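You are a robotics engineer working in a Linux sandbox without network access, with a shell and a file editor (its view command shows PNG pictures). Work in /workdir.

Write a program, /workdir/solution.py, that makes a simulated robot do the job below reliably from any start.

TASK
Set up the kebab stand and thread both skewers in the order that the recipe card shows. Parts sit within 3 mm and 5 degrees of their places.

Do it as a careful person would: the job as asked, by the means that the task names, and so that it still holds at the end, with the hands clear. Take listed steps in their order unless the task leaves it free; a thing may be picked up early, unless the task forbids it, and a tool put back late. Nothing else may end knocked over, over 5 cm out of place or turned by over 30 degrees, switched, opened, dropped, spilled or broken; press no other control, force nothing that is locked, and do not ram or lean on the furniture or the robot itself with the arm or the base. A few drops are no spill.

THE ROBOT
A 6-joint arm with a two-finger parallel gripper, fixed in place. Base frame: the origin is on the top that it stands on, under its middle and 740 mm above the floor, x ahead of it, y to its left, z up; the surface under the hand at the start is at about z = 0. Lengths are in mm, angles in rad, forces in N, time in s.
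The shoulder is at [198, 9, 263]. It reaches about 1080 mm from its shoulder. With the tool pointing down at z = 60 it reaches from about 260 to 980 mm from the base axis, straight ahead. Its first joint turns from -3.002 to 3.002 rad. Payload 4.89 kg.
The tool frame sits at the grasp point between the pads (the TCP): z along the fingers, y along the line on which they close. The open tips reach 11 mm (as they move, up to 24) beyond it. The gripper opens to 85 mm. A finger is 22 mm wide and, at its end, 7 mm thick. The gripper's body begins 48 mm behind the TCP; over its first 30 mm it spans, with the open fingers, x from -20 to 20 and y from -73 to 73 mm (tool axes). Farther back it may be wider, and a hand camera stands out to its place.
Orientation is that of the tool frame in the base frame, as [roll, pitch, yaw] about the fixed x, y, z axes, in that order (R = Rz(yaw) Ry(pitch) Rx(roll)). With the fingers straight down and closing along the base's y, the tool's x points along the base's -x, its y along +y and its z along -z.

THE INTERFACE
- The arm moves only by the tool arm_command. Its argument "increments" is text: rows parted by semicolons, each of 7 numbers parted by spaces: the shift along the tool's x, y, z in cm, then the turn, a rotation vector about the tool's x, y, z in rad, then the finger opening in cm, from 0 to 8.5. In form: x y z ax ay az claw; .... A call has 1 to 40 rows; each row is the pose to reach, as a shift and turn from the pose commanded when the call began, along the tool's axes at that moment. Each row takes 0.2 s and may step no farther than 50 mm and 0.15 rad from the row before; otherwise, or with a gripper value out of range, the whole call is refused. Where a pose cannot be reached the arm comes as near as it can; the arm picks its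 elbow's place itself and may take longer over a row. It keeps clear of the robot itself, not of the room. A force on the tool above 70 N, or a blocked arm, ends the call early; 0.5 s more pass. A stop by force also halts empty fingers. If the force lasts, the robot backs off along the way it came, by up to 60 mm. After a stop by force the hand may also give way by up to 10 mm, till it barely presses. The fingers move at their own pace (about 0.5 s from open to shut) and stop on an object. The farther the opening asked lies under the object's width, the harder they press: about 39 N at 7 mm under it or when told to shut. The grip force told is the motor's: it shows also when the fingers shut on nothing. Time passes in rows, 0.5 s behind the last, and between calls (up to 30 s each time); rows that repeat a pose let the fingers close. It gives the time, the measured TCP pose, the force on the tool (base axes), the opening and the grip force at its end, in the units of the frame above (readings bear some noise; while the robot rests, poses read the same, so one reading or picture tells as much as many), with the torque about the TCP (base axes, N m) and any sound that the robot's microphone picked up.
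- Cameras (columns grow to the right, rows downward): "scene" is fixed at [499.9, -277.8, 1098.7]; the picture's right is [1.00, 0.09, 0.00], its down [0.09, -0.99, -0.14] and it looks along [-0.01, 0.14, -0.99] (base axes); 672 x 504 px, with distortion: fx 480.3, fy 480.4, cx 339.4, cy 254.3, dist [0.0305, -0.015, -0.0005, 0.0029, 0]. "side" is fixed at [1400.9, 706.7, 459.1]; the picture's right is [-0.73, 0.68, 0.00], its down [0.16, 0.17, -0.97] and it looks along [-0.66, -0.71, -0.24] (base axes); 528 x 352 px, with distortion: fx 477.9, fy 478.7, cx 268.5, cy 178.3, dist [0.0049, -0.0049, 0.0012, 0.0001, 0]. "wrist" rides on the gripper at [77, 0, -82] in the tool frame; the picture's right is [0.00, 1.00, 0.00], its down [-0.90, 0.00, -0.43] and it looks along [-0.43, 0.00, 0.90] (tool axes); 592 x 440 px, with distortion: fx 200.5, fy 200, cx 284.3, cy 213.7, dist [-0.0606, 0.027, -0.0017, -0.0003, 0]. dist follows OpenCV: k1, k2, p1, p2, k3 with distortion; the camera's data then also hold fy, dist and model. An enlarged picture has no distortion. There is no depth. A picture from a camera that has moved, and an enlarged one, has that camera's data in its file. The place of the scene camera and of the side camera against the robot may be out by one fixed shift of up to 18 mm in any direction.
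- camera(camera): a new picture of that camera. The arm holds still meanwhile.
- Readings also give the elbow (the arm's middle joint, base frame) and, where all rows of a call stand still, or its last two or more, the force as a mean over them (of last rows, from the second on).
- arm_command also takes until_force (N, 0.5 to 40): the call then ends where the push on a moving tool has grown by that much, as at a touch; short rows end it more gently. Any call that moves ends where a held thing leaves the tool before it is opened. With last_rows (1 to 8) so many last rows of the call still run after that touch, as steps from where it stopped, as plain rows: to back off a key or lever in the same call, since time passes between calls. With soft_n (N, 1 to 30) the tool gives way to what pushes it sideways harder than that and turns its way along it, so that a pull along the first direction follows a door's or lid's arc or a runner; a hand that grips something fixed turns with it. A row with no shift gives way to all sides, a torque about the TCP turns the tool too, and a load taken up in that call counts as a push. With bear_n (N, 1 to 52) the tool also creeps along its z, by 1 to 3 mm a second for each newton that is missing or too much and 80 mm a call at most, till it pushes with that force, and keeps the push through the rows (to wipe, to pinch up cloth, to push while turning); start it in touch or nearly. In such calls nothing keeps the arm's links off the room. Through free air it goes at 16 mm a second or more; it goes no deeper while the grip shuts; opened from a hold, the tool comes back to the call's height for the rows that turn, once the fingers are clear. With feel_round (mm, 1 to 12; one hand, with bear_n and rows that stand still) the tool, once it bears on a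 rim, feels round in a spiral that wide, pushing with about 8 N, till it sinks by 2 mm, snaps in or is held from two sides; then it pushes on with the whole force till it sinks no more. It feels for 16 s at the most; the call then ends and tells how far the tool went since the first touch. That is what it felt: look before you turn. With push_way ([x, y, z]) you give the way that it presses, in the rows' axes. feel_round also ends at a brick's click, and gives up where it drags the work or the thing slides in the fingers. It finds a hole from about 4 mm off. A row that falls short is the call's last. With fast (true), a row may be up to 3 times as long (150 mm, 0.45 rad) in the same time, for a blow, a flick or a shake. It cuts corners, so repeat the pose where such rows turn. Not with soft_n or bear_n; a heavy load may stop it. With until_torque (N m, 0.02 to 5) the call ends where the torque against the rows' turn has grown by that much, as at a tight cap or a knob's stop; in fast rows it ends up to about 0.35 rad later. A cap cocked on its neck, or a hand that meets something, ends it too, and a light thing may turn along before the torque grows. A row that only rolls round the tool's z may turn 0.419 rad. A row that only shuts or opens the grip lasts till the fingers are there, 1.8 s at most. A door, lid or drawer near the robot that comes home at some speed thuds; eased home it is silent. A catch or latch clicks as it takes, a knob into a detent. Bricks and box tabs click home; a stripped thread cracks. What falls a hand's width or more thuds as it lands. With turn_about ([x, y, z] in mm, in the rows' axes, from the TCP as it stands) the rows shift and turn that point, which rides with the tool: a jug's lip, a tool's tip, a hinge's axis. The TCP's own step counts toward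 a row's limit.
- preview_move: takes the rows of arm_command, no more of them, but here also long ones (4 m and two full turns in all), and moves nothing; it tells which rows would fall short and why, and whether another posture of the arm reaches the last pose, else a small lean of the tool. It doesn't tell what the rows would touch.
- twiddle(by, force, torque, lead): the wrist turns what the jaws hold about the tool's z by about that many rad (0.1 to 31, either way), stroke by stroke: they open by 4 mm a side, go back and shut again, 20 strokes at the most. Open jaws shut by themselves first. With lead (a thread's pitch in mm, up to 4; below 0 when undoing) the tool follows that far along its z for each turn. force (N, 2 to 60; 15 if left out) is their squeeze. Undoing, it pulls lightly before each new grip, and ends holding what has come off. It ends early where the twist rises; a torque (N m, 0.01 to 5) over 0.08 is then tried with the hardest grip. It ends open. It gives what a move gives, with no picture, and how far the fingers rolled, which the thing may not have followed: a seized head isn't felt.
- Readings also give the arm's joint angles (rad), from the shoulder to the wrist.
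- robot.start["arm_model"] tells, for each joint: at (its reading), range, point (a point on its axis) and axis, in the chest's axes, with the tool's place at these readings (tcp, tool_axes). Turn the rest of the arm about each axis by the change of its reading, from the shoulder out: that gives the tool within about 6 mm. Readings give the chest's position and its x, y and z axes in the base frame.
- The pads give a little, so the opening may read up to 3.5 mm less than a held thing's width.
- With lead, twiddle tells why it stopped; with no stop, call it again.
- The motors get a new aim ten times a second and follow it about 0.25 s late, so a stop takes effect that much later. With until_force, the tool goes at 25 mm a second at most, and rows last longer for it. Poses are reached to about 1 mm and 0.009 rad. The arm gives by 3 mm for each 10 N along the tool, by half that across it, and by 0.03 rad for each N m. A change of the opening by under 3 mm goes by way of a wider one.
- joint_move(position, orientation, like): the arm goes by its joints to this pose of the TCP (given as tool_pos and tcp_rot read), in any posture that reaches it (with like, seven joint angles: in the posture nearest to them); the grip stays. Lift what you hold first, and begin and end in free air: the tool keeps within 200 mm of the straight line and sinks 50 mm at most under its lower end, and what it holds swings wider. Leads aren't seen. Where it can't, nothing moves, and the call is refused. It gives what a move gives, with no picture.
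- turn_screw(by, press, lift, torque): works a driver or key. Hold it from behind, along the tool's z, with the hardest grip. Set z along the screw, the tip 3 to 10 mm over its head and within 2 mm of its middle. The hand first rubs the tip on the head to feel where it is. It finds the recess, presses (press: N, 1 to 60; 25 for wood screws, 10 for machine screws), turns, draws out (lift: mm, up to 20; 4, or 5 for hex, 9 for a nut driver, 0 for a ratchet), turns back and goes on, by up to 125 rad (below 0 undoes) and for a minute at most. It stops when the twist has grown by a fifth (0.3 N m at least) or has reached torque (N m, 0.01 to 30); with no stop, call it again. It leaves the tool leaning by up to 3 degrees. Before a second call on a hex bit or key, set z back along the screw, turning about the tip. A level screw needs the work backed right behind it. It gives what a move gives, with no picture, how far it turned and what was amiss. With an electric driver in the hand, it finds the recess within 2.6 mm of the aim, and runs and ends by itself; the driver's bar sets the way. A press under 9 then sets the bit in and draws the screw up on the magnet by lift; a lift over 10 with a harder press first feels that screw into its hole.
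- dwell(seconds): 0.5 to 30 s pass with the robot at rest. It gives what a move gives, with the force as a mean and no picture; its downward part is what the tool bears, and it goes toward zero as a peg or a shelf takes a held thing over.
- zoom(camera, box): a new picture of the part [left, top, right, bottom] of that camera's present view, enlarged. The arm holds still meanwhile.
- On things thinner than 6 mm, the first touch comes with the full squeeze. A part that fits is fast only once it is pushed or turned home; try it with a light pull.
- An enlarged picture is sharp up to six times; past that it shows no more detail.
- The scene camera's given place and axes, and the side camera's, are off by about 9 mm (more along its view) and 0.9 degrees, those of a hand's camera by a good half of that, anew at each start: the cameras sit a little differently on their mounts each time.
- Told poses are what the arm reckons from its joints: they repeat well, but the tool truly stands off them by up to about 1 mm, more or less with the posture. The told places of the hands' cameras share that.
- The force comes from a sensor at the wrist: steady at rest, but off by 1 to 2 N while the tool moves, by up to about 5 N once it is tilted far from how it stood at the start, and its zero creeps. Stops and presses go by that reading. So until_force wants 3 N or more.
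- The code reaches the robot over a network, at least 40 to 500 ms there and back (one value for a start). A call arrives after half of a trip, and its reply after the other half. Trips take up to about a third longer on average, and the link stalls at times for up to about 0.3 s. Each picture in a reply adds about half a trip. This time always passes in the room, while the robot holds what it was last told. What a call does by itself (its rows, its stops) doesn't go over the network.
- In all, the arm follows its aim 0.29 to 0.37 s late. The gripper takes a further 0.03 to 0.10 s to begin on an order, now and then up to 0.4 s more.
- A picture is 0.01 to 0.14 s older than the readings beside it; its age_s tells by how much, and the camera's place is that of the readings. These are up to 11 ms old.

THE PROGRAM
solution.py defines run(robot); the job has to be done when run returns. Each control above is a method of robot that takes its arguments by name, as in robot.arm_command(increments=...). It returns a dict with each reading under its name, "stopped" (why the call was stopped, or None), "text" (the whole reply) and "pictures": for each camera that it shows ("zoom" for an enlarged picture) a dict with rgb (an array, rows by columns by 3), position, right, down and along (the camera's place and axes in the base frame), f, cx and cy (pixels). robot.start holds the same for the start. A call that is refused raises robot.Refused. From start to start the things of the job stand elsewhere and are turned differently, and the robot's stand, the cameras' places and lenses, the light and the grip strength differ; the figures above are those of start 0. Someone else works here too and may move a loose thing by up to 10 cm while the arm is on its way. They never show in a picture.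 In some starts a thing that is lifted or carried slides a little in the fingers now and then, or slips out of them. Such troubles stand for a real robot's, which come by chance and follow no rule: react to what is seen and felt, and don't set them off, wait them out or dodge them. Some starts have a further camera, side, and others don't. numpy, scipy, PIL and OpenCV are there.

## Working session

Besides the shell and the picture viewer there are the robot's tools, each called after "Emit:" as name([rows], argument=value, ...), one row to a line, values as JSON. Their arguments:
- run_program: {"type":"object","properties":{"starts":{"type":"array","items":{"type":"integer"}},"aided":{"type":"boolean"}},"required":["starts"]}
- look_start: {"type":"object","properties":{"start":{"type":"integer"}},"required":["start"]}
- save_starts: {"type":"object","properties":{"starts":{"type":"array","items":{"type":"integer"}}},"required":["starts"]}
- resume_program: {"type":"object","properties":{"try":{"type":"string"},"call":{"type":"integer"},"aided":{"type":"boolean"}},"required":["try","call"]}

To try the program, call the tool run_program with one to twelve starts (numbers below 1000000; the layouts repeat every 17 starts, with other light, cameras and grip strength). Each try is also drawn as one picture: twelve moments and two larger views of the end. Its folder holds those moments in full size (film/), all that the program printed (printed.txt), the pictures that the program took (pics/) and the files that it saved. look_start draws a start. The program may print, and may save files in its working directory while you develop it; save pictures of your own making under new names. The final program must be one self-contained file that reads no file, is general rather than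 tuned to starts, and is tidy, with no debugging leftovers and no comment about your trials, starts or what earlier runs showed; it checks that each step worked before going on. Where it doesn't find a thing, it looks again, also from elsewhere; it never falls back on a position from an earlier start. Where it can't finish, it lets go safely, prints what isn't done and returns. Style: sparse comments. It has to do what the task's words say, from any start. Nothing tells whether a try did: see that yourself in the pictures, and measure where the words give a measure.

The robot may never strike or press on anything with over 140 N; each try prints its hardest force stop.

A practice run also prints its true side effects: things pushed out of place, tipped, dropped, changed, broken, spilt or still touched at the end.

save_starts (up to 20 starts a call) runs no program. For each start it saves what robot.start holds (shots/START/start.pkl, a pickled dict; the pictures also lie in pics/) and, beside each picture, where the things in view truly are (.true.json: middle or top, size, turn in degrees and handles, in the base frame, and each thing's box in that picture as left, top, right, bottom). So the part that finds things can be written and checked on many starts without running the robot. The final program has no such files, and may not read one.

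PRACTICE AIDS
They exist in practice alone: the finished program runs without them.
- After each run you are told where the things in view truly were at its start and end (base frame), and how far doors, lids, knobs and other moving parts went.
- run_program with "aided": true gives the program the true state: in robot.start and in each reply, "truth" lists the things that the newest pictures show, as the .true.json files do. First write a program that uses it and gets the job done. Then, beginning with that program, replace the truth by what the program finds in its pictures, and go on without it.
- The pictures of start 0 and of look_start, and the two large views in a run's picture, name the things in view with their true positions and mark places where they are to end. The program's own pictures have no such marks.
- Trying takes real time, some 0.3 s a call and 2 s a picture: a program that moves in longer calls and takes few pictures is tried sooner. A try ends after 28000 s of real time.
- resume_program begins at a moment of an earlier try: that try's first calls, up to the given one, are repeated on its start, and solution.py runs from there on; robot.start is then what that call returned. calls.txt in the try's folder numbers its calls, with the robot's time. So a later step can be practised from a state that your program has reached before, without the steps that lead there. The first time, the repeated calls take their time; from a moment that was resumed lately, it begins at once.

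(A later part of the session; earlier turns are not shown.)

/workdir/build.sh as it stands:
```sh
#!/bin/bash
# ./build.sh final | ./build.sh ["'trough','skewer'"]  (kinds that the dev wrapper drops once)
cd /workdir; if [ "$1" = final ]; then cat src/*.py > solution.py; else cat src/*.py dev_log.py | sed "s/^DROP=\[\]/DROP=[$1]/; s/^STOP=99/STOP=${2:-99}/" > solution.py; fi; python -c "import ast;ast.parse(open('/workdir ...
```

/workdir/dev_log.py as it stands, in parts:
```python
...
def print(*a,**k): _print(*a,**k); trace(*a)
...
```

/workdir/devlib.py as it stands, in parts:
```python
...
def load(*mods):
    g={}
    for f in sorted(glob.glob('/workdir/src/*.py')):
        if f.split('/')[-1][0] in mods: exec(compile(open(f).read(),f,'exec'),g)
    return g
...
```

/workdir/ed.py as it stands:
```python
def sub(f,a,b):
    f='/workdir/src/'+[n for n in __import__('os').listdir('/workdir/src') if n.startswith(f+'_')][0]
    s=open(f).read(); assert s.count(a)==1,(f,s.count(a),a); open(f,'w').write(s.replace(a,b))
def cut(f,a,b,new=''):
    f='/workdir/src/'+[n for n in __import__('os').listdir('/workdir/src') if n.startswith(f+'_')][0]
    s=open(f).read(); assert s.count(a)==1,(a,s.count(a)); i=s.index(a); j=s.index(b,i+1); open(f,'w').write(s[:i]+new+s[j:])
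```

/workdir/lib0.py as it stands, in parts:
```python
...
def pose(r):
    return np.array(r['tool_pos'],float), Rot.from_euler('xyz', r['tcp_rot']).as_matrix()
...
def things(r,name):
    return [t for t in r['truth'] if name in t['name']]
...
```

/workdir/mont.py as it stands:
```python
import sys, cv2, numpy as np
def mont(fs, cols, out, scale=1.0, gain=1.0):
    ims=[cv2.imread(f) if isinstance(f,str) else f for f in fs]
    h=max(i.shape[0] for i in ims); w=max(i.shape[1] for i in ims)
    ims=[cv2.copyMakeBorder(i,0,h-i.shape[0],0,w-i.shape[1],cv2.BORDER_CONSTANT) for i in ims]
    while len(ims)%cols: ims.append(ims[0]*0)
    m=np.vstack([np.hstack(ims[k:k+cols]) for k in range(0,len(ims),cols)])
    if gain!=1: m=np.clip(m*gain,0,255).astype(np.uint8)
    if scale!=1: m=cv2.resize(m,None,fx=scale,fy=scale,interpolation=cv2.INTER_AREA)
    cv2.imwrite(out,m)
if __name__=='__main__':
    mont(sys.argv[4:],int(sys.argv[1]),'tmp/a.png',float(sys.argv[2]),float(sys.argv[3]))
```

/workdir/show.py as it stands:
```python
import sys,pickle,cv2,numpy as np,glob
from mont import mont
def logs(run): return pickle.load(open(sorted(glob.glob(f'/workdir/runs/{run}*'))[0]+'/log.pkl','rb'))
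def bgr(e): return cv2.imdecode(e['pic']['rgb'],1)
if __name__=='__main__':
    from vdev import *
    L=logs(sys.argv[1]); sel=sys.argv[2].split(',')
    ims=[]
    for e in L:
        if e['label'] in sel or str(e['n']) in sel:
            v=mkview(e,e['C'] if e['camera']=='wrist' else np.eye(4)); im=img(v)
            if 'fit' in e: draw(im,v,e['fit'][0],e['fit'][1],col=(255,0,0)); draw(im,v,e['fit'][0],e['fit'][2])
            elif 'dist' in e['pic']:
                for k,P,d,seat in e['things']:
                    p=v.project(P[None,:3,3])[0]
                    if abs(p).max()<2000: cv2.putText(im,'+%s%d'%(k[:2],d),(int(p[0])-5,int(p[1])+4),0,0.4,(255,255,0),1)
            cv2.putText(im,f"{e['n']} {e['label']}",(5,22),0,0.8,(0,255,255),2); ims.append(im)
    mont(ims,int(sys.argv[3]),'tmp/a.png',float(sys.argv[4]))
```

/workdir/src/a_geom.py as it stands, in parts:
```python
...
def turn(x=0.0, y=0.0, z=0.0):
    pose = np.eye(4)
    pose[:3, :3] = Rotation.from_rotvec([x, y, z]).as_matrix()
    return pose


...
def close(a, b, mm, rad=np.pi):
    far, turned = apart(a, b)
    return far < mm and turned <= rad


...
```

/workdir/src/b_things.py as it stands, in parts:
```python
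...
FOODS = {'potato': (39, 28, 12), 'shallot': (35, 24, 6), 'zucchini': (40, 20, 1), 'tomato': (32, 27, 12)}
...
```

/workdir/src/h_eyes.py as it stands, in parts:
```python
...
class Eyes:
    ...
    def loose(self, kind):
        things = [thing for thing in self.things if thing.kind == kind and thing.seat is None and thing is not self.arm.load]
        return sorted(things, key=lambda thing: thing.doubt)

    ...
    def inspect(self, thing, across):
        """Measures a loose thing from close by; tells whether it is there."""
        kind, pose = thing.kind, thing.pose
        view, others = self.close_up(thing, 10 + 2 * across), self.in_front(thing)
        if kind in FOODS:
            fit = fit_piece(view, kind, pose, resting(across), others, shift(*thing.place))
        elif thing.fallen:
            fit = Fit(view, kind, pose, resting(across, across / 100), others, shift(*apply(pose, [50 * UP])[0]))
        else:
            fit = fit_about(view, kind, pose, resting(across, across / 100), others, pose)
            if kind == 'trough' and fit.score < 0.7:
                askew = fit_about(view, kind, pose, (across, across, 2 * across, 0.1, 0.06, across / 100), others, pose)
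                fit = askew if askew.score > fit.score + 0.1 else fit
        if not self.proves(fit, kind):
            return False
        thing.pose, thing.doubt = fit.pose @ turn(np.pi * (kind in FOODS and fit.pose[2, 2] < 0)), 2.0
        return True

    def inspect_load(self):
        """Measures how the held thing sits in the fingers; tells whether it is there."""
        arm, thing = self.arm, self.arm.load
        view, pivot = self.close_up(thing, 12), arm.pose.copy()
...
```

Emit:
run_program(starts=[3,15,5,9,13,14], aided=true)

```text
start 3: the program ran to its end; ended at 329 s after 128 calls; force stops 0; side effects: none; picture: runs/029_start3/film.png
truly, at the start (base frame, mm): iron kebab stand middle [345.0, -308.0, 18.0], turned -47.0 degrees; drip trough middle [321.0, -105.0, 9.0], turned -144.0 degrees; steel skewer middle [261.0, 47.0, 77.0], turned 164.0 degrees; baby potato middle [532.0, -288.0, 14.0], turned -8.0 degrees; shallot chunk middle [400.0, -171.0, 12.0], turned 148.0 degrees; zucchini round middle [797.0, -346.0, 10.0], turned 149.0 degrees; cherry tomato middle [597.0, -540.0, 24.0], turned 66.0 degrees; steel skewer middle [239.0, -30.0, 77.0], turned 164.0 degrees; baby potato middle [741.0, -305.0, 14.0], turned -160.0 degrees; shallot chunk middle [425.0, -432.0, 12.0], turned 23.0 degrees; zucchini round middle [479.0, -85.0, 10.0], turned -121.0 degrees; cherry tomato middle [553.0, -633.0, 14.0], turned -152.0 degrees; kebab recipe card middle [310.0, -559.0, 133.0], turned 135.0 degrees
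truly, at the end (base frame, mm): iron kebab stand middle [345.0, -308.0, 18.0], turned -47.0 degrees; drip trough middle [345.0, -308.0, 21.0], turned 134.0 degrees; steel skewer middle [311.0, -271.0, 87.0], turned -161.0 degrees; baby potato middle [532.0, -288.0, 14.0], turned -8.0 degrees; shallot chunk middle [400.0, -171.0, 12.0], turned 148.0 degrees; zucchini round middle [797.0, -346.0, 10.0], turned 149.0 degrees; cherry tomato middle [597.0, -540.0, 24.0], turned 66.0 degrees; steel skewer middle [379.0, -344.0, 87.0], turned 163.0 degrees; baby potato middle [741.0, -305.0, 14.0], turned -160.0 degrees; shallot chunk middle [425.0, -432.0, 12.0], turned 23.0 degrees; zucchini round middle [479.0, -85.0, 10.0], turned -121.0 degrees; cherry tomato middle [553.0, -633.0, 14.0], turned -152.0 degrees; kebab recipe card middle [310.0, -559.0, 133.0], turned 135.0 degrees; skewer holder middle [250.0, 9.0, 13.0], turned 164.0 degrees; white prep board middle [587.0, -431.0, 5.0], turned 135.0 degrees
 #29 inspect trough FAIL 0.28/280 moved [ 2.4 -2.6  0.1] lean 0 err [-52.5 -38.9  -0.2] tilt 0 
trough: it is not between the fingers
   dev drop skewer row 5 of 11 at [ 323.4 -180.1  170.7]
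skewer: it slipped from the fingers
 #75 note_fallen lean 95 z 13 err [ 2.2  0.7 -0.6] tilt 95
 #79 inspect skewer ok 0.61/132 moved [ 0.8  0.8 -0. ] lean 95 err [ 1.3 -0.1 -0.5] tilt 95 
 #84 inspect skewer ok 0.59/108 moved [ 0.2  0.2 -0.1] lean 95 err [ 0.5  0.4 -0.4] tilt 95 
 #89 inspect skewer ok 0.58/132 moved [-0.3 -0.  -0. ] lean 96 err [ 1.4 -0.2 -0.3] tilt 95 
 #94 inspect skewer ok 0.64/110 moved [-0.1 -0.4 -0.1] lean 96 err [ 1.6  0.1 -0.3] tilt 95 
 #99 inspect_load skewer ok 0.69/96 moved [-0.4  0.7 -0.6] lean 95 err [ 1.3 -0.   0.2] tilt 95 grip 4.8 31.9N
dev stop
Not done: potato, potato, shallot, shallot, zucchini, zucchini, tomato, tomato
real 517 calls 128

start 15: the program ran to its end; ended at 404 s after 170 calls; force stops 0; side effects: none; picture: runs/029_start15/film.png
truly, at the start (base frame, mm): iron kebab stand middle [288.0, 510.0, 18.0], turned -90.0 degrees; drip trough middle [362.0, 72.0, 9.0], turned 171.0 degrees; steel skewer middle [120.0, 205.0, 77.0], turned -99.0 degrees; baby potato middle [106.0, 428.0, 14.0], turned 175.0 degrees; shallot chunk middle [91.0, 818.0, 12.0], turned -48.0 degrees; zucchini round middle [379.0, 666.0, 20.0], turned 83.0 degrees; cherry tomato middle [291.0, 844.0, 14.0], turned -11.0 degrees; steel skewer middle [199.0, 193.0, 77.0], turned -99.0 degrees; baby potato middle [217.0, 830.0, 14.0], turned 18.0 degrees; shallot chunk middle [131.0, 584.0, 12.0], turned -32.0 degrees; zucchini round middle [382.0, 579.0, 10.0], turned -124.0 degrees; cherry tomato middle [400.0, 430.0, 14.0], turned -24.0 degrees
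truly, at the end (base frame, mm): iron kebab stand middle [288.0, 510.0, 18.0], turned -89.0 degrees; drip trough middle [288.0, 511.0, 21.0], turned -90.0 degrees; steel skewer middle [288.0, 460.0, 87.0], turned -25.0 degrees; baby potato middle [106.0, 428.0, 14.0], turned 175.0 degrees; shallot chunk middle [91.0, 818.0, 12.0], turned -48.0 degrees; zucchini round middle [379.0, 666.0, 20.0], turned 83.0 degrees; cherry tomato middle [291.0, 844.0, 14.0], turned -11.0 degrees; steel skewer middle [288.0, 559.0, 87.0], turned 39.0 degrees; baby potato middle [217.0, 830.0, 14.0], turned 18.0 degrees; shallot chunk middle [131.0, 584.0, 12.0], turned -32.0 degrees; zucchini round middle [382.0, 579.0, 10.0], turned -124.0 degrees; cherry tomato middle [400.0, 430.0, 14.0], turned -24.0 degrees; kebab recipe card middle [555.0, 522.0, 133.0], turned -89.0 degrees; white prep board middle [290.0, 720.0, 5.0], turned -90.0 degrees
   dev drop skewer row 1 of 16 at [210.7 208.5 163.8]
 #60 inspect_load skewer FAIL 0.14/81 moved [0.2 0.  0.2] lean 1 err [  1.6 -18.2 -27.2] tilt 21 grip 11.9 21.3N
skewer: it does not show in the fingers
 #63 inspect_load skewer FAIL 0.15/82 moved [-0.5  0.2 -0.5] lean 0 err [  1.8 -18.2 -26.9] tilt 21 grip 12.5 21.3N
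skewer: it does not show in the fingers
 #66 inspect_load skewer FAIL 0.24/85 moved [-6.   1.5 -7.4] lean 5 err [  2.7 -19.7 -20.5] tilt 21 grip 12.9 21.6N
skewer: it does not show in the fingers
   preview: would fall short: row 3, 4 (row 3: the arm would meet the robot's body; short by 4.0 mm and 0.0 rad; no clear posture re
skewer: the arm would meet itself
 #75 inspect skewer FAIL 0.13/93 moved [ 1.6  3.7 -0. ] lean 0 err [-82.9   1.3   0.8] tilt 0 
 #82 note_fallen lean 0 z 27 err [ 1.4  0.4 -0.8] tilt 0
skewer: it is not where it was
 #109 note_fallen nothing
 #117 note_fallen nothing
 #126 note_fallen nothing
 #134 note_fallen nothing
 #142 note_fallen nothing
 #150 note_fallen lean 96 z 14 err [ 1.7  1.  -1. ] tilt 95
 #153 inspect skewer ok 0.71/132 moved [ 0.5  0.1 -0. ] lean 96 err [ 1.2  0.9 -0.9] tilt 95 
 #156 inspect skewer ok 0.70/111 moved [ 0.   0.6 -0.2] lean 96 err [ 1.1  0.3 -0.8] tilt 95 
 #160 inspect_load skewer ok 0.68/90 moved [-0.3 -0.4 -1.2] lean 95 err [ 1.   0.8 -0.3] tilt 95 grip 5.0 19.3N
dev stop
Not done: potato, potato, shallot, shallot, zucchini, zucchini, tomato, tomato
real 555 calls 170

start 5: the program ran to its end; ended at 283 s after 125 calls; force stops 0; side effects: none; picture: runs/029_start5/film.png
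truly, at the start (base frame, mm): iron kebab stand middle [496.0, -138.0, 18.0], turned -88.0 degrees; drip trough middle [295.0, -109.0, 9.0], turned -84.0 degrees; steel skewer middle [201.0, -140.0, 77.0], turned 156.0 degrees; baby potato middle [532.0, -306.0, 14.0], turned -65.0 degrees; shallot chunk middle [763.0, -403.0, 12.0], turned 180.0 degrees; zucchini round middle [891.0, -235.0, 10.0], turned -58.0 degrees; cherry tomato middle [840.0, -383.0, 14.0], turned -85.0 degrees; steel skewer middle [168.0, -213.0, 77.0], turned 156.0 degrees; baby potato middle [317.0, -282.0, 14.0], turned -27.0 degrees; shallot chunk middle [836.0, -174.0, 12.0], turned 87.0 degrees; zucchini round middle [731.0, -214.0, 20.0], turned -22.0 degrees; cherry tomato middle [468.0, -286.0, 14.0], turned 167.0 degrees
truly, at the end (base frame, mm): iron kebab stand middle [496.0, -138.0, 18.0], turned -88.0 degrees; drip trough middle [496.0, -138.0, 21.0], turned -88.0 degrees; steel skewer middle [498.0, -188.0, 87.0], turned -158.0 degrees; baby potato middle [532.0, -306.0, 14.0], turned -65.0 degrees; shallot chunk middle [763.0, -403.0, 12.0], turned 180.0 degrees; zucchini round middle [891.0, -235.0, 10.0], turned -58.0 degrees; cherry tomato middle [840.0, -383.0, 14.0], turned -85.0 degrees; steel skewer middle [494.0, -88.0, 87.0], turned 7.0 degrees; baby potato middle [317.0, -282.0, 14.0], turned -27.0 degrees; shallot chunk middle [836.0, -174.0, 12.0], turned 87.0 degrees; zucchini round middle [731.0, -214.0, 20.0], turned -22.0 degrees; cherry tomato middle [468.0, -286.0, 14.0], turned 167.0 degrees; white prep board middle [720.0, -190.0, 5.0], turned 180.0 degrees; kebab recipe card middle [445.0, -452.0, 133.0], turned 180.0 degrees; skewer holder middle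 [185.0, -176.0, 13.0], turned 156.0 degrees
   dev drop skewer row 4 of 16 at [ 230.4 -150.6  206. ]
skewer: it slipped from the fingers
 #64 note_fallen lean 96 z 14 err [-0.  -0.1 -0.8] tilt 95
 #67 inspect skewer ok 0.68/132 moved [ 0.8 -0.2 -0.1] lean 96 err [-0.8  0.1 -0.7] tilt 95 
 #70 inspect skewer ok 0.62/122 moved [-0.5 -0.4 -0.2] lean 96 err [-0.3  0.6 -0.4] tilt 95 
 #74 inspect_load skewer ok 0.66/100 moved [-0.2 -0.2 -1.2] lean 98 err [-0.5  0.   1.8] tilt 95 grip 4.8 29.3N
 #95 inspect_load skewer ok 0.51/108 moved [ -2.6   0.5 -34.7] lean 21 err [-15.4   2.7   7.2] tilt 0 grip 4.8 29.3N
   preview: would fall short: row 7 (row 7: the arm would meet the robot's body; short by 9.0 mm and 0.0 rad; no clear posture reach
skewer: the arm would meet itself
 #104 note_fallen lean 0 z 27 err [-0.7 -0.5 -0.6] tilt 0
dev stop
Not done: potato, potato, shallot, shallot, zucchini, zucchini, tomato, tomato
real 446 calls 125

start 9: the program ran to its end; ended at 348 s after 148 calls; force stops 0; side effects: none; picture: runs/029_start9/film.png
truly, at the start (base frame, mm): iron kebab stand middle [93.0, 430.0, 18.0], turned -68.0 degrees; drip trough middle [300.0, 480.0, 9.0], turned -96.0 degrees; steel skewer middle [233.0, 174.0, 77.0], turned -128.0 degrees; baby potato middle [156.0, 588.0, 14.0], turned 54.0 degrees; shallot chunk middle [65.0, 580.0, 12.0], turned -25.0 degrees; zucchini round middle [211.0, 889.0, 10.0], turned 80.0 degrees; cherry tomato middle [292.0, 864.0, 14.0], turned -73.0 degrees; steel skewer middle [296.0, 125.0, 77.0], turned -128.0 degrees; baby potato middle [426.0, 848.0, 14.0], turned 71.0 degrees; shallot chunk middle [581.0, 718.0, 12.0], turned 174.0 degrees; zucchini round middle [400.0, 557.0, 10.0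], turned -48.0 degrees; cherry tomato middle [213.0, 480.0, 14.0], turned 3.0 degrees; kebab recipe card middle [563.0, 408.0, 133.0], turned -87.0 degrees; skewer holder middle [265.0, 150.0, 13.0], turned -128.0 degrees; white prep board middle [290.0, 720.0, 5.0], turned -90.0 degrees
truly, at the end (base frame, mm): iron kebab stand middle [93.0, 430.0, 18.0], turned -68.0 degrees; drip trough middle [93.0, 430.0, 21.0], turned -69.0 degrees; steel skewer middle [111.0, 384.0, 87.0], turned -135.0 degrees; baby potato middle [156.0, 588.0, 14.0], turned 54.0 degrees; shallot chunk middle [65.0, 580.0, 12.0], turned -25.0 degrees; zucchini round middle [211.0, 889.0, 10.0], turned 80.0 degrees; cherry tomato middle [292.0, 864.0, 14.0], turned -73.0 degrees; steel skewer middle [74.0, 476.0, 87.0], turned -137.0 degrees; baby potato middle [426.0, 848.0, 14.0], turned 71.0 degrees; shallot chunk middle [581.0, 718.0, 12.0], turned 174.0 degrees; zucchini round middle [400.0, 557.0, 10.0], turned -48.0 degrees; cherry tomato middle [213.0, 480.0, 14.0], turned 3.0 degrees; white prep board middle [290.0, 720.0, 5.0], turned -90.0 degrees; skewer holder middle [265.0, 150.0, 13.0], turned -128.0 degrees
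 #30 inspect trough FAIL 0.15/227 moved [-2.4  1.   0.5] lean 0 err [-15.1 -74.6  -0.3] tilt 0 
trough: it is not between the fingers
 #35 inspect trough FAIL 0.23/280 moved [-5.7  0.3  0.1] lean 0 err [-10.5 -74.    0.1] tilt 0 
trough: it is not where it was
   dev drop skewer row 1 of 11 at [233.9 195.6 165. ]
 #73 inspect_load skewer FAIL 0.23/49 moved [ 1.2 -0.2 -0.2] lean 1 err [ 18.5 -10.1 -25.5] tilt 24 grip 4.6 29.1N
skewer: it does not show in the fingers
 #76 inspect_load skewer ok 0.53/38 moved [ 9.7 -3.8 11.9] lean 3 err [ 12.6  -7.3 -37.1] tilt 23 grip 4.6 28.4N
 #79 inspect_load skewer ok 0.79/24 moved [ 6.  -2.8 14.4] lean 3 err [ 10.8  -6.6 -49.9] tilt 28 grip 4.9 28.6N
   #86 stop: stopped in row 4: it sank and bears again, or is held from two sides;  4.6 28.4 [1.0, 0.2, 2.9]
 #95 sits skewer FAIL 0.25/90 moved [2.9 1.6 1. ] lean 0 err [ 34.7 -13.8 -57.4] tilt 69 
skewer: it does not sit in its place
 #103 sits skewer FAIL 0.26/92 moved [2.8 0.7 1.4] lean 1 err [ 35.8 -13.4 -57.8] tilt 69 
 #109 note_fallen lean 69 z 12 err [ 0.3 -1.1 -0.3] tilt 69
 #113 inspect skewer ok 0.73/132 moved [-0.1  0.2 -0.1] lean 69 err [ 0.5 -1.1 -0.3] tilt 69 
 #116 inspect skewer ok 0.65/132 moved [-0.1 -0.1 -0.2] lean 69 err [ 0.6 -1.  -0.1] tilt 69 
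 #120 inspect_load skewer ok 0.76/114 moved [ 0.6  0.5 -1.4] lean 68 err [ 0.6 -1.1  2.1] tilt 69 grip 4.9 28.7N
   #126 stop: stopped in row 4: it sank and bears again, or is held from two sides;  4.6 28.9 [2.3, -1.6, 3.4]
dev stop
Not done: potato, potato, shallot, shallot, zucchini, zucchini, tomato, tomato
real 453 calls 148

start 13: the program ran to its end; ended at 507 s after 131 calls; force stops 0; side effects: none; picture: runs/029_start13/film.png
truly, at the start (base frame, mm): iron kebab stand middle [477.0, -128.0, 18.0], turned -113.0 degrees; drip trough middle [297.0, -280.0, 9.0], turned -83.0 degrees; steel skewer middle [169.0, -147.0, 77.0], turned -155.0 degrees; baby potato middle [731.0, -308.0, 24.0], turned 120.0 degrees; shallot chunk middle [897.0, -309.0, 12.0], turned 38.0 degrees; zucchini round middle [445.0, -375.0, 10.0], turned -137.0 degrees; cherry tomato middle [544.0, -386.0, 14.0], turned -24.0 degrees; steel skewer middle [202.0, -220.0, 77.0], turned -155.0 degrees; baby potato middle [399.0, -281.0, 14.0], turned -97.0 degrees; shallot chunk middle [552.0, -328.0, 12.0], turned -170.0 degrees; zucchini round middle [629.0, -242.0, 20.0], turned 62.0 degrees; cherry tomato middle [730.0, -37.0, 14.0], turned -58.0 degrees; white prep board middle [711.0, -302.0, 5.0], turned -177.0 degrees; kebab recipe card middle [499.0, -573.0, 133.0], turned 179.0 degrees
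truly, at the end (base frame, mm): iron kebab stand middle [477.0, -128.0, 18.0], turned -113.0 degrees; drip trough middle [476.0, -127.0, 21.0], turned -113.0 degrees; steel skewer middle [458.0, -174.0, 87.0], turned 58.0 degrees; baby potato middle [731.0, -308.0, 24.0], turned 120.0 degrees; shallot chunk middle [897.0, -309.0, 12.0], turned 38.0 degrees; zucchini round middle [445.0, -375.0, 10.0], turned -137.0 degrees; cherry tomato middle [544.0, -386.0, 14.0], turned -24.0 degrees; steel skewer middle [215.0, -220.0, 98.0], turned -143.0 degrees; baby potato middle [399.0, -281.0, 14.0], turned -97.0 degrees; shallot chunk middle [552.0, -328.0, 12.0], turned -170.0 degrees; zucchini round middle [629.0, -242.0, 20.0], turned 62.0 degrees; cherry tomato middle [730.0, -37.0, 14.0], turned -58.0 degrees; skewer holder middle [186.0, -184.0, 13.0], turned -155.0 degrees; kebab recipe card middle [499.0, -573.0, 133.0], turned 179.0 degrees
   dev drop skewer row 3 of 15 at [ 217.6 -222.4  209.4]
skewer: it slipped from the fingers
 #69 note_fallen lean 0 z 28 err [ 0.5 -0.4 -1.4] tilt 0
 #96 inspect skewer FAIL 0.44/97 moved [-0.4 -0.9 -0.1] lean 0 err [ 9.4  1.4 21.6] tilt 0 
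 #103 note_fallen lean 0 z 48 err [ 1.3 -0.2 -0.8] tilt 0
skewer: it is not where it was
skewer: no room to take it
skewer: no room to take it
skewer: no room to take it
skewer: no room to take it
skewer: no room to take it
skewer: no room to take it
skewer: no room to take it
skewer: no room to take it
skewer: no room to take it
gave up on the skewer
Not done: skewer, potato, potato, shallot, shallot, zucchini, zucchini, tomato, tomato
real 1225 calls 131

start 14: the program ran to its end; ended at 285 s after 138 calls; force stops 0; side effects: none; picture: runs/029_start14/film.png
truly, at the start (base frame, mm): iron kebab stand middle [453.0, -279.0, 18.0], turned 175.0 degrees; drip trough middle [277.0, -267.0, 9.0], turned -101.0 degrees; steel skewer middle [141.0, -359.0, 77.0], turned -156.0 degrees; baby potato middle [759.0, -526.0, 14.0], turned -147.0 degrees; shallot chunk middle [677.0, -330.0, 22.0], turned 63.0 degrees; zucchini round middle [591.0, -397.0, 10.0], turned 69.0 degrees; cherry tomato middle [473.0, -137.0, 14.0], turned 162.0 degrees; steel skewer middle [173.0, -432.0, 77.0], turned -156.0 degrees; baby potato middle [372.0, -399.0, 14.0], turned 31.0 degrees; shallot chunk middle [726.0, -107.0, 12.0], turned 143.0 degrees; zucchini round middle [475.0, -421.0, 10.0], turned -22.0 degrees; cherry tomato middle [826.0, -341.0, 14.0], turned -100.0 degrees
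truly, at the end (base frame, mm): iron kebab stand middle [453.0, -279.0, 18.0], turned 175.0 degrees; drip trough middle [453.0, -279.0, 21.0], turned -5.0 degrees; steel skewer middle [403.0, -274.0, 87.0], turned 148.0 degrees; baby potato middle [759.0, -526.0, 14.0], turned -147.0 degrees; shallot chunk middle [677.0, -330.0, 22.0], turned 63.0 degrees; zucchini round middle [591.0, -397.0, 10.0], turned 69.0 degrees; cherry tomato middle [473.0, -137.0, 14.0], turned 162.0 degrees; steel skewer middle [503.0, -284.0, 87.0], turned -177.0 degrees; baby potato middle [372.0, -399.0, 14.0], turned 31.0 degrees; shallot chunk middle [726.0, -107.0, 12.0], turned 143.0 degrees; zucchini round middle [475.0, -421.0, 10.0], turned -22.0 degrees; cherry tomato middle [826.0, -341.0, 14.0], turned -100.0 degrees; kebab recipe card middle [488.0, -570.0, 133.0], turned 178.0 degrees; skewer holder middle [157.0, -395.0, 13.0], turned -156.0 degrees; white prep board middle [720.0, -290.0, 5.0], turned 180.0 degrees
   dev drop skewer row 10 of 15 at [ 424.6 -350.4  160.5]
skewer: it slipped from the fingers
 #66 sits skewer FAIL 0.15/105 moved [ 2.9 -1.3 -0.1] lean 0 err [ -3.1 -79.4 -78.3] tilt 95 
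 #72 note_fallen lean 96 z 14 err [-0.1  1.1 -0.6] tilt 95
 #75 inspect skewer ok 0.75/132 moved [ 0.2 -0.3 -0.1] lean 96 err [-0.4  1.4 -0.5] tilt 95 
 #78 inspect skewer ok 0.65/115 moved [-0.3  0.2 -0.2] lean 96 err [-0.1  1.3 -0.3] tilt 95 
 #82 inspect_load skewer ok 0.71/94 moved [-0.4 -0.1 -0.1] lean 99 err [0.8 1.1 2.6] tilt 95 grip 4.4 40.4N
   #92 stop: stopped in row 4: it sank and bears again, or is held from two sides;  4.4 40.1 [-1.1, 3.7, 2.5]
 #107 inspect_load skewer FAIL 0.24/72 moved [-1.5 -0.1 -0.1] lean 1 err [  2.5   0.5 -43.1] tilt 1 grip 4.8 40.8N
skewer: it did not come up with the fingers
 #119 note_fallen lean 0 z 27 err [ 0.1  1.9 -0.8] tilt 0
dev stop
Not done: potato, potato, shallot, shallot, zucchini, zucchini, tomato, tomato
real 433 calls 138
```

```bash
cd /workdir; cat tmp/regress.out | tail -5; cat runs/029_start13/trace.txt | cut -c1-170 | tail -40; python - <<'E'
import pickle,numpy as np
np.set_printoptions(precision=0,suppress=True,linewidth=200)
L=pickle.load(open('runs/029_start13/log.pkl','rb'))
for e in L[-3:]:
    print(e['n'],e['label'],[(k,p[:3,3],round(d,1),s is not None) for k,p,d,s in e['things'] if k in('skewer','holder')])
print([ (e['n'],e['label']) for e in L])
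E
cat tmp/multi.py; cat vdev.py
```

```text
018_start2 175 inspect_load zucchini True [0.8 2.6 2.4] 0 2
413 fits; bad 1 median err 1.3453624047073711 mean tilt err 0.2751842751842752
 #69 note_fallen lean 0 z 28 err [ 0.5 -0.4 -1.4] tilt 0
 #75 inspect skewer ok 0.68/99 moved [-1.1 -0.9 -0.2] lean 0 err [ 1.5  0.2 -1.3] tilt 0 
 #79 inspect skewer ok 0.63/82 moved [-0.3  0.6 -0.2] lean 0 err [ 1.7 -0.4 -1.1] tilt 0 
 #83 inspect_load skewer ok 0.78/90 moved [-0.2  0.5 -1.2] lean 1 err [ 2.2 -1.1 -0.2] tilt 0 grip 4.8 40.4N
 #86 inspect_load skewer ok 0.75/89 moved [-2.1  0.6  0.4] lean 1 err [ 0.4  0.6 -0.5] tilt 0 grip 4.8 40.5N
 #87 inspect_stand stand ok 0.87/154 moved [ 0.3  0.7 -0.1] lean 0 err [ 1.5 -0.6  0.1] tilt 0 
   #89 stop: stopped in row 6: the force on the tool changed by as much as was aske 4.8 40.4 [1.2, 0.3, 0.9]
 #92 sits skewer ok 0.75/90 moved [0.2 0.6 0.5] lean 0 err [ 1.8 -0.7  0.3] tilt 0 
 #96 inspect skewer FAIL 0.44/97 moved [-0.4 -0.9 -0.1] lean 0 err [ 9.4  1.4 21.6] tilt 0 
 #103 fallen 3 views 0.54/133 lean 91 z 93 err [  66.8 -131.9    5.5] tilt 0
 #103 fallen 3 views 0.73/324 lean 0 z 48 err [ 1.3 -0.2 -0.8] tilt 0
 #103 fallen 3 views 0.49/274 lean 45 z -0 err [  96.8 -128.2   62.7] tilt 0
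 #103 fallen 3 views 0.53/197 lean 50 z 32 err [ 131.5 -154.6   33.5] tilt 0
 #103 fallen 3 views 0.51/99 lean 84 z 146 err [  69.1 -128.1  -53.3] tilt 0
 #103 fallen 3 views 0.49/109 lean 90 z 74 err [  82.5 -159.3   23.8] tilt 0
 #103 fallen 3 views 0.50/91 lean 74 z 38 err [  94.7 -182.1   46.7] tilt 0
 #103 fallen 3 views 0.56/123 lean 89 z 91 err [  66.8 -139.6    6.4] tilt 0
 #103 note_fallen lean 0 z 48 err [ 1.3 -0.2 -0.8] tilt 0
skewer: it is not where it was
 #106 inspect skewer ok 0.75/85 moved [ 0.3 -0.6 -0.1] lean 0 err [ 1.1  0.5 -0.7] tilt 0 
skewer: no room to take it
 #109 inspect skewer ok 0.77/87 moved [-0.   0.5  0.1] lean 0 err [ 1.2 -0.1 -0.8] tilt 0 
skewer: no room to take it
 #112 inspect skewer ok 0.75/85 moved [0.  0.1 0.1] lean 0 err [ 1.2 -0.2 -0.9] tilt 0 
skewer: no room to take it
 #115 inspect skewer ok 0.77/86 moved [-0.2 -0.1  0.1] lean 0 err [ 1.4 -0.1 -1. ] tilt 0 
skewer: no room to take it
 #118 inspect skewer ok 0.78/87 moved [ 0.1 -0.3  0. ] lean 0 err [ 1.3  0.2 -1. ] tilt 0 
skewer: no room to take it
 #121 inspect skewer ok 0.76/87 moved [ 0.3 -0.2  0.1] lean 0 err [ 1.1  0.4 -1.1] tilt 0 
skewer: no room to take it
 #124 inspect skewer ok 0.76/86 moved [-0.2  0.2  0.1] lean 0 err [ 1.3  0.2 -1.2] tilt 0 
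skewer: no room to take it
 #127 inspect skewer ok 0.78/87 moved [0.1 0.1 0.1] lean 0 err [ 1.2  0.1 -1.2] tilt 0 
skewer: no room to take it
 #130 inspect skewer ok 0.75/87 moved [-0.2 -0.1  0. ] lean 0 err [ 1.4  0.2 -1.3] tilt 0 
skewer: no room to take it
gave up on the skewer
Not done: skewer, potato, potato, shallot, shallot, zucchini, zucchini, tomato, tomato
real 1225 calls 131
127 inspect [('holder', array([ 183., -185.,    0.]), np.float64(9.7), False), ('skewer', array([ 456., -174.,   36.]), 0.0, True), ('skewer', array([ 214., -220.,   49.]), 2.0, False), ('skewer', array([ 210., -222.,   26.]), np.float64(3.7), False)]
129 take [('holder', array([ 183., -185.,    0.]), np.float64(9.7), False), ('skewer', array([ 456., -174.,   36.]), 0.0, True), ('skewer', array([ 214., -220.,   49.]), 2.0, False), ('skewer', array([ 210., -222.,   26.]), np.float64(3.7), False)]
130 inspect [('holder', array([ 183., -185.,    0.]), np.float64(9.7), False), ('skewer', array([ 456., -174.,   36.]), 0.0, True), ('skewer', array([ 214., -220.,   49.]), 2.0, False), ('skewer', array([ 210., -222.,   26.]), np.float64(3.7), False)]
[(3, 'survey'), (5, 'survey'), (7, 'calibrate'), (8, 'calibrate'), (10, 'calibrate'), (12, 'calibrate'), (13, 'calibrate'), (15, 'calibrate'), (17, '_rolled_fits'), (19, '_rolled_fits'), (21, '_rolled_fits'), (23, 'search'), (25, 'search'), (27, 'search'), (29, 'read_card'), (31, 'take'), (32, 'inspect'), (35, 'inspect'), (39, 'inspect_load'), (41, 'inspect_load'), (42, 'inspect_stand'), (47, 'sits'), (49, 'take'), (50, 'inspect'), (53, 'inspect'), (57, 'inspect_load'), (65, 'note_fallen'), (67, 'note_fallen'), (69, 'note_fallen'), (71, 'search'), (74, 'take'), (75, 'inspect'), (79, 'inspect'), (83, 'inspect_load'), (86, 'inspect_load'), (87, 'inspect_stand'),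 (92, 'sits'), (95, 'take'), (96, 'inspect'), (99, 'note_fallen'), (101, 'note_fallen'), (103, 'note_fallen'), (105, 'take'), (106, 'inspect'), (108, 'take'), (109, 'inspect'), (111, 'take'), (112, 'inspect'), (114, 'take'), (115, 'inspect'), (117, 'take'), (118, 'inspect'), (120, 'take'), (121, 'inspect'), (123, 'take'), (124, 'inspect'), (126, 'take'), (127, 'inspect'), (129, 'take'), (130, 'inspect')]
import sys; sys.path.insert(0,'/workdir')
from vdev import *
ims=[]
for spec in sys.argv[3:]:
    run,ns=spec.split(':')
    for e in logs(run):
        if str(e['n']) in ns.split(','):
            v=mkview(e,e['C'] if e['camera']=='wrist' else np.eye(4)); im=img(v)
            if 'fit' in e:
                try: draw(im,v,e['fit'][0],e['fit'][1],col=(255,0,0)); draw(im,v,e['fit'][0],e['fit'][2])
                except Exception: pass
            cv2.putText(im,f"{run[4:]} {e['n']} {e['label']}",(5,22),0,0.7,(0,255,255),2); ims.append(im)
mont(ims,int(sys.argv[1]),'tmp/a.png',float(sys.argv[2]))
import numpy as np, cv2, pickle, glob, time
from devlib import load, true_pose, KIND
from show import logs, bgr
from mont import mont
np.set_printoptions(precision=2,suppress=True,linewidth=200)
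g=load(*'abcdefghi'); globals().update(g)
RUNS=['012_start22','013_start17','013_start20','013_start21','013_start25','013_start26','013_start28']
def mkview(e,C=np.eye(4)):
    p=dict(e['pic']); p['rgb']=bgr(e)[...,::-1]
    parts=g['hand_solids'](e['pose'],e['width']) if 'hand_solids' in g else []
    v=g['View'](p,C,parts); v.e=e; return v
def truths(e,kind): return [(true_pose(g,t)[1],t) for t in e['truth'] if KIND[t['name']]==kind]
def img(v,gamma=0.7):
    G=v.colour[...,0]; im=np.exp(np.dstack([G+v.colour[...,2],G,G+v.colour[...,1]]))-6
    return np.ascontiguousarray((255*np.clip(im/255,0,1)**gamma).astype(np.uint8))
def draw(im,v,parts,pose,others=(),col=(0,255,0)):
    P,N,_=g['outline'](v,parts,pose,others)
    for p in v.project(g['apply'](pose,P)): cv2.circle(im,(int(round(p[0]*16)),int(round(p[1]*16))),14,col,-1,cv2.LINE_AA,4)
    return im
def calib(L,verbose=False):
    fits=[]
    for e in L:
        if e['label']=='calib':
            v=mkview(e); P=truths(e,'stand')[0][0]
            fits.append(g['Fit'](v,'stand',P,(8,8,6,.015,.015,.03)))
    S,C,_=g['hand_eye'](fits)
    if verbose:
        print('score',np.array([f.score for f in fits]),'stand err',g['step_between'](P,S)*[1,1,1,57,57,57],'C',g['step_between'](np.eye(4),C)*[1,1,1,57,57,57])
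        for f in fits:
            miss=((f.pixels-f.view.project(g['apply'](S,f.points)))*f.normals).sum(1); k=f.weights>.5; sock=f.points[:,2]>30
            print('    rms %.2f mean plate %.2f sock %.2f'%(np.sqrt((miss[k]**2).mean()),miss[k&~sock].mean(),miss[k&sock].mean()),end='')
        print()
    return S,C,fits
class Stub:
    class Refused(Exception): pass
def state(run,n=None):
    from tools import start
    import glob
    L=logs(run); e=L[-1] if n is None else [e for e in L if e['n']<=n][-1]
    i=int(sorted(glob.glob(f'/workdir/runs/{run}*'))[0].split('start')[1]); rob=Stub()
    try: rob.start=start(i)
    except Exception: rob.start=start(i%17)
    job=g['Job'](rob); arm=job.arm; arm.pose,arm.q,arm.width=e['pose'],e['q'],e['width']; arm.opening=arm.width
    for k,P,d,seat in e['things']:
        t=g['Thing'](k,P,d); t.seat=seat; arm.things.append(t)
    job.eyes.correction=e['C']; job.eyes.tables=e['tables']
    if e['load']:
        arm.hold=e['hold']; arm.load=min([t for t in arm.things if t.kind==e['load']],key=lambda t:np.linalg.norm(t.place-(arm.pose@arm.hold)[:3,3]))
    return job,e
if __name__=='__main__':
    for r in RUNS:
        t=time.time(); print(r); S,C,fits=calib(logs(r),True)
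```

```bash
cd /workdir; python - <<'E'
from ed import *
sub('h',"""        thing.pose, thing.doubt = fit.pose @ turn(np.pi * (kind in FOODS and fit.pose[2, 2] < 0)), 2.0
        return True
""","""        thing.pose, thing.doubt = fit.pose @ turn(np.pi * (kind in FOODS and fit.pose[2, 2] < 0)), 2.0
        for double in self.loose(kind):
            if double is not thing and close(double.pose, thing.pose, 26):
                self.things.remove(double)
        return True
""")
E
./build.sh "'trough','potato','shallot'" 7
```

```text
1698 solution.py
```

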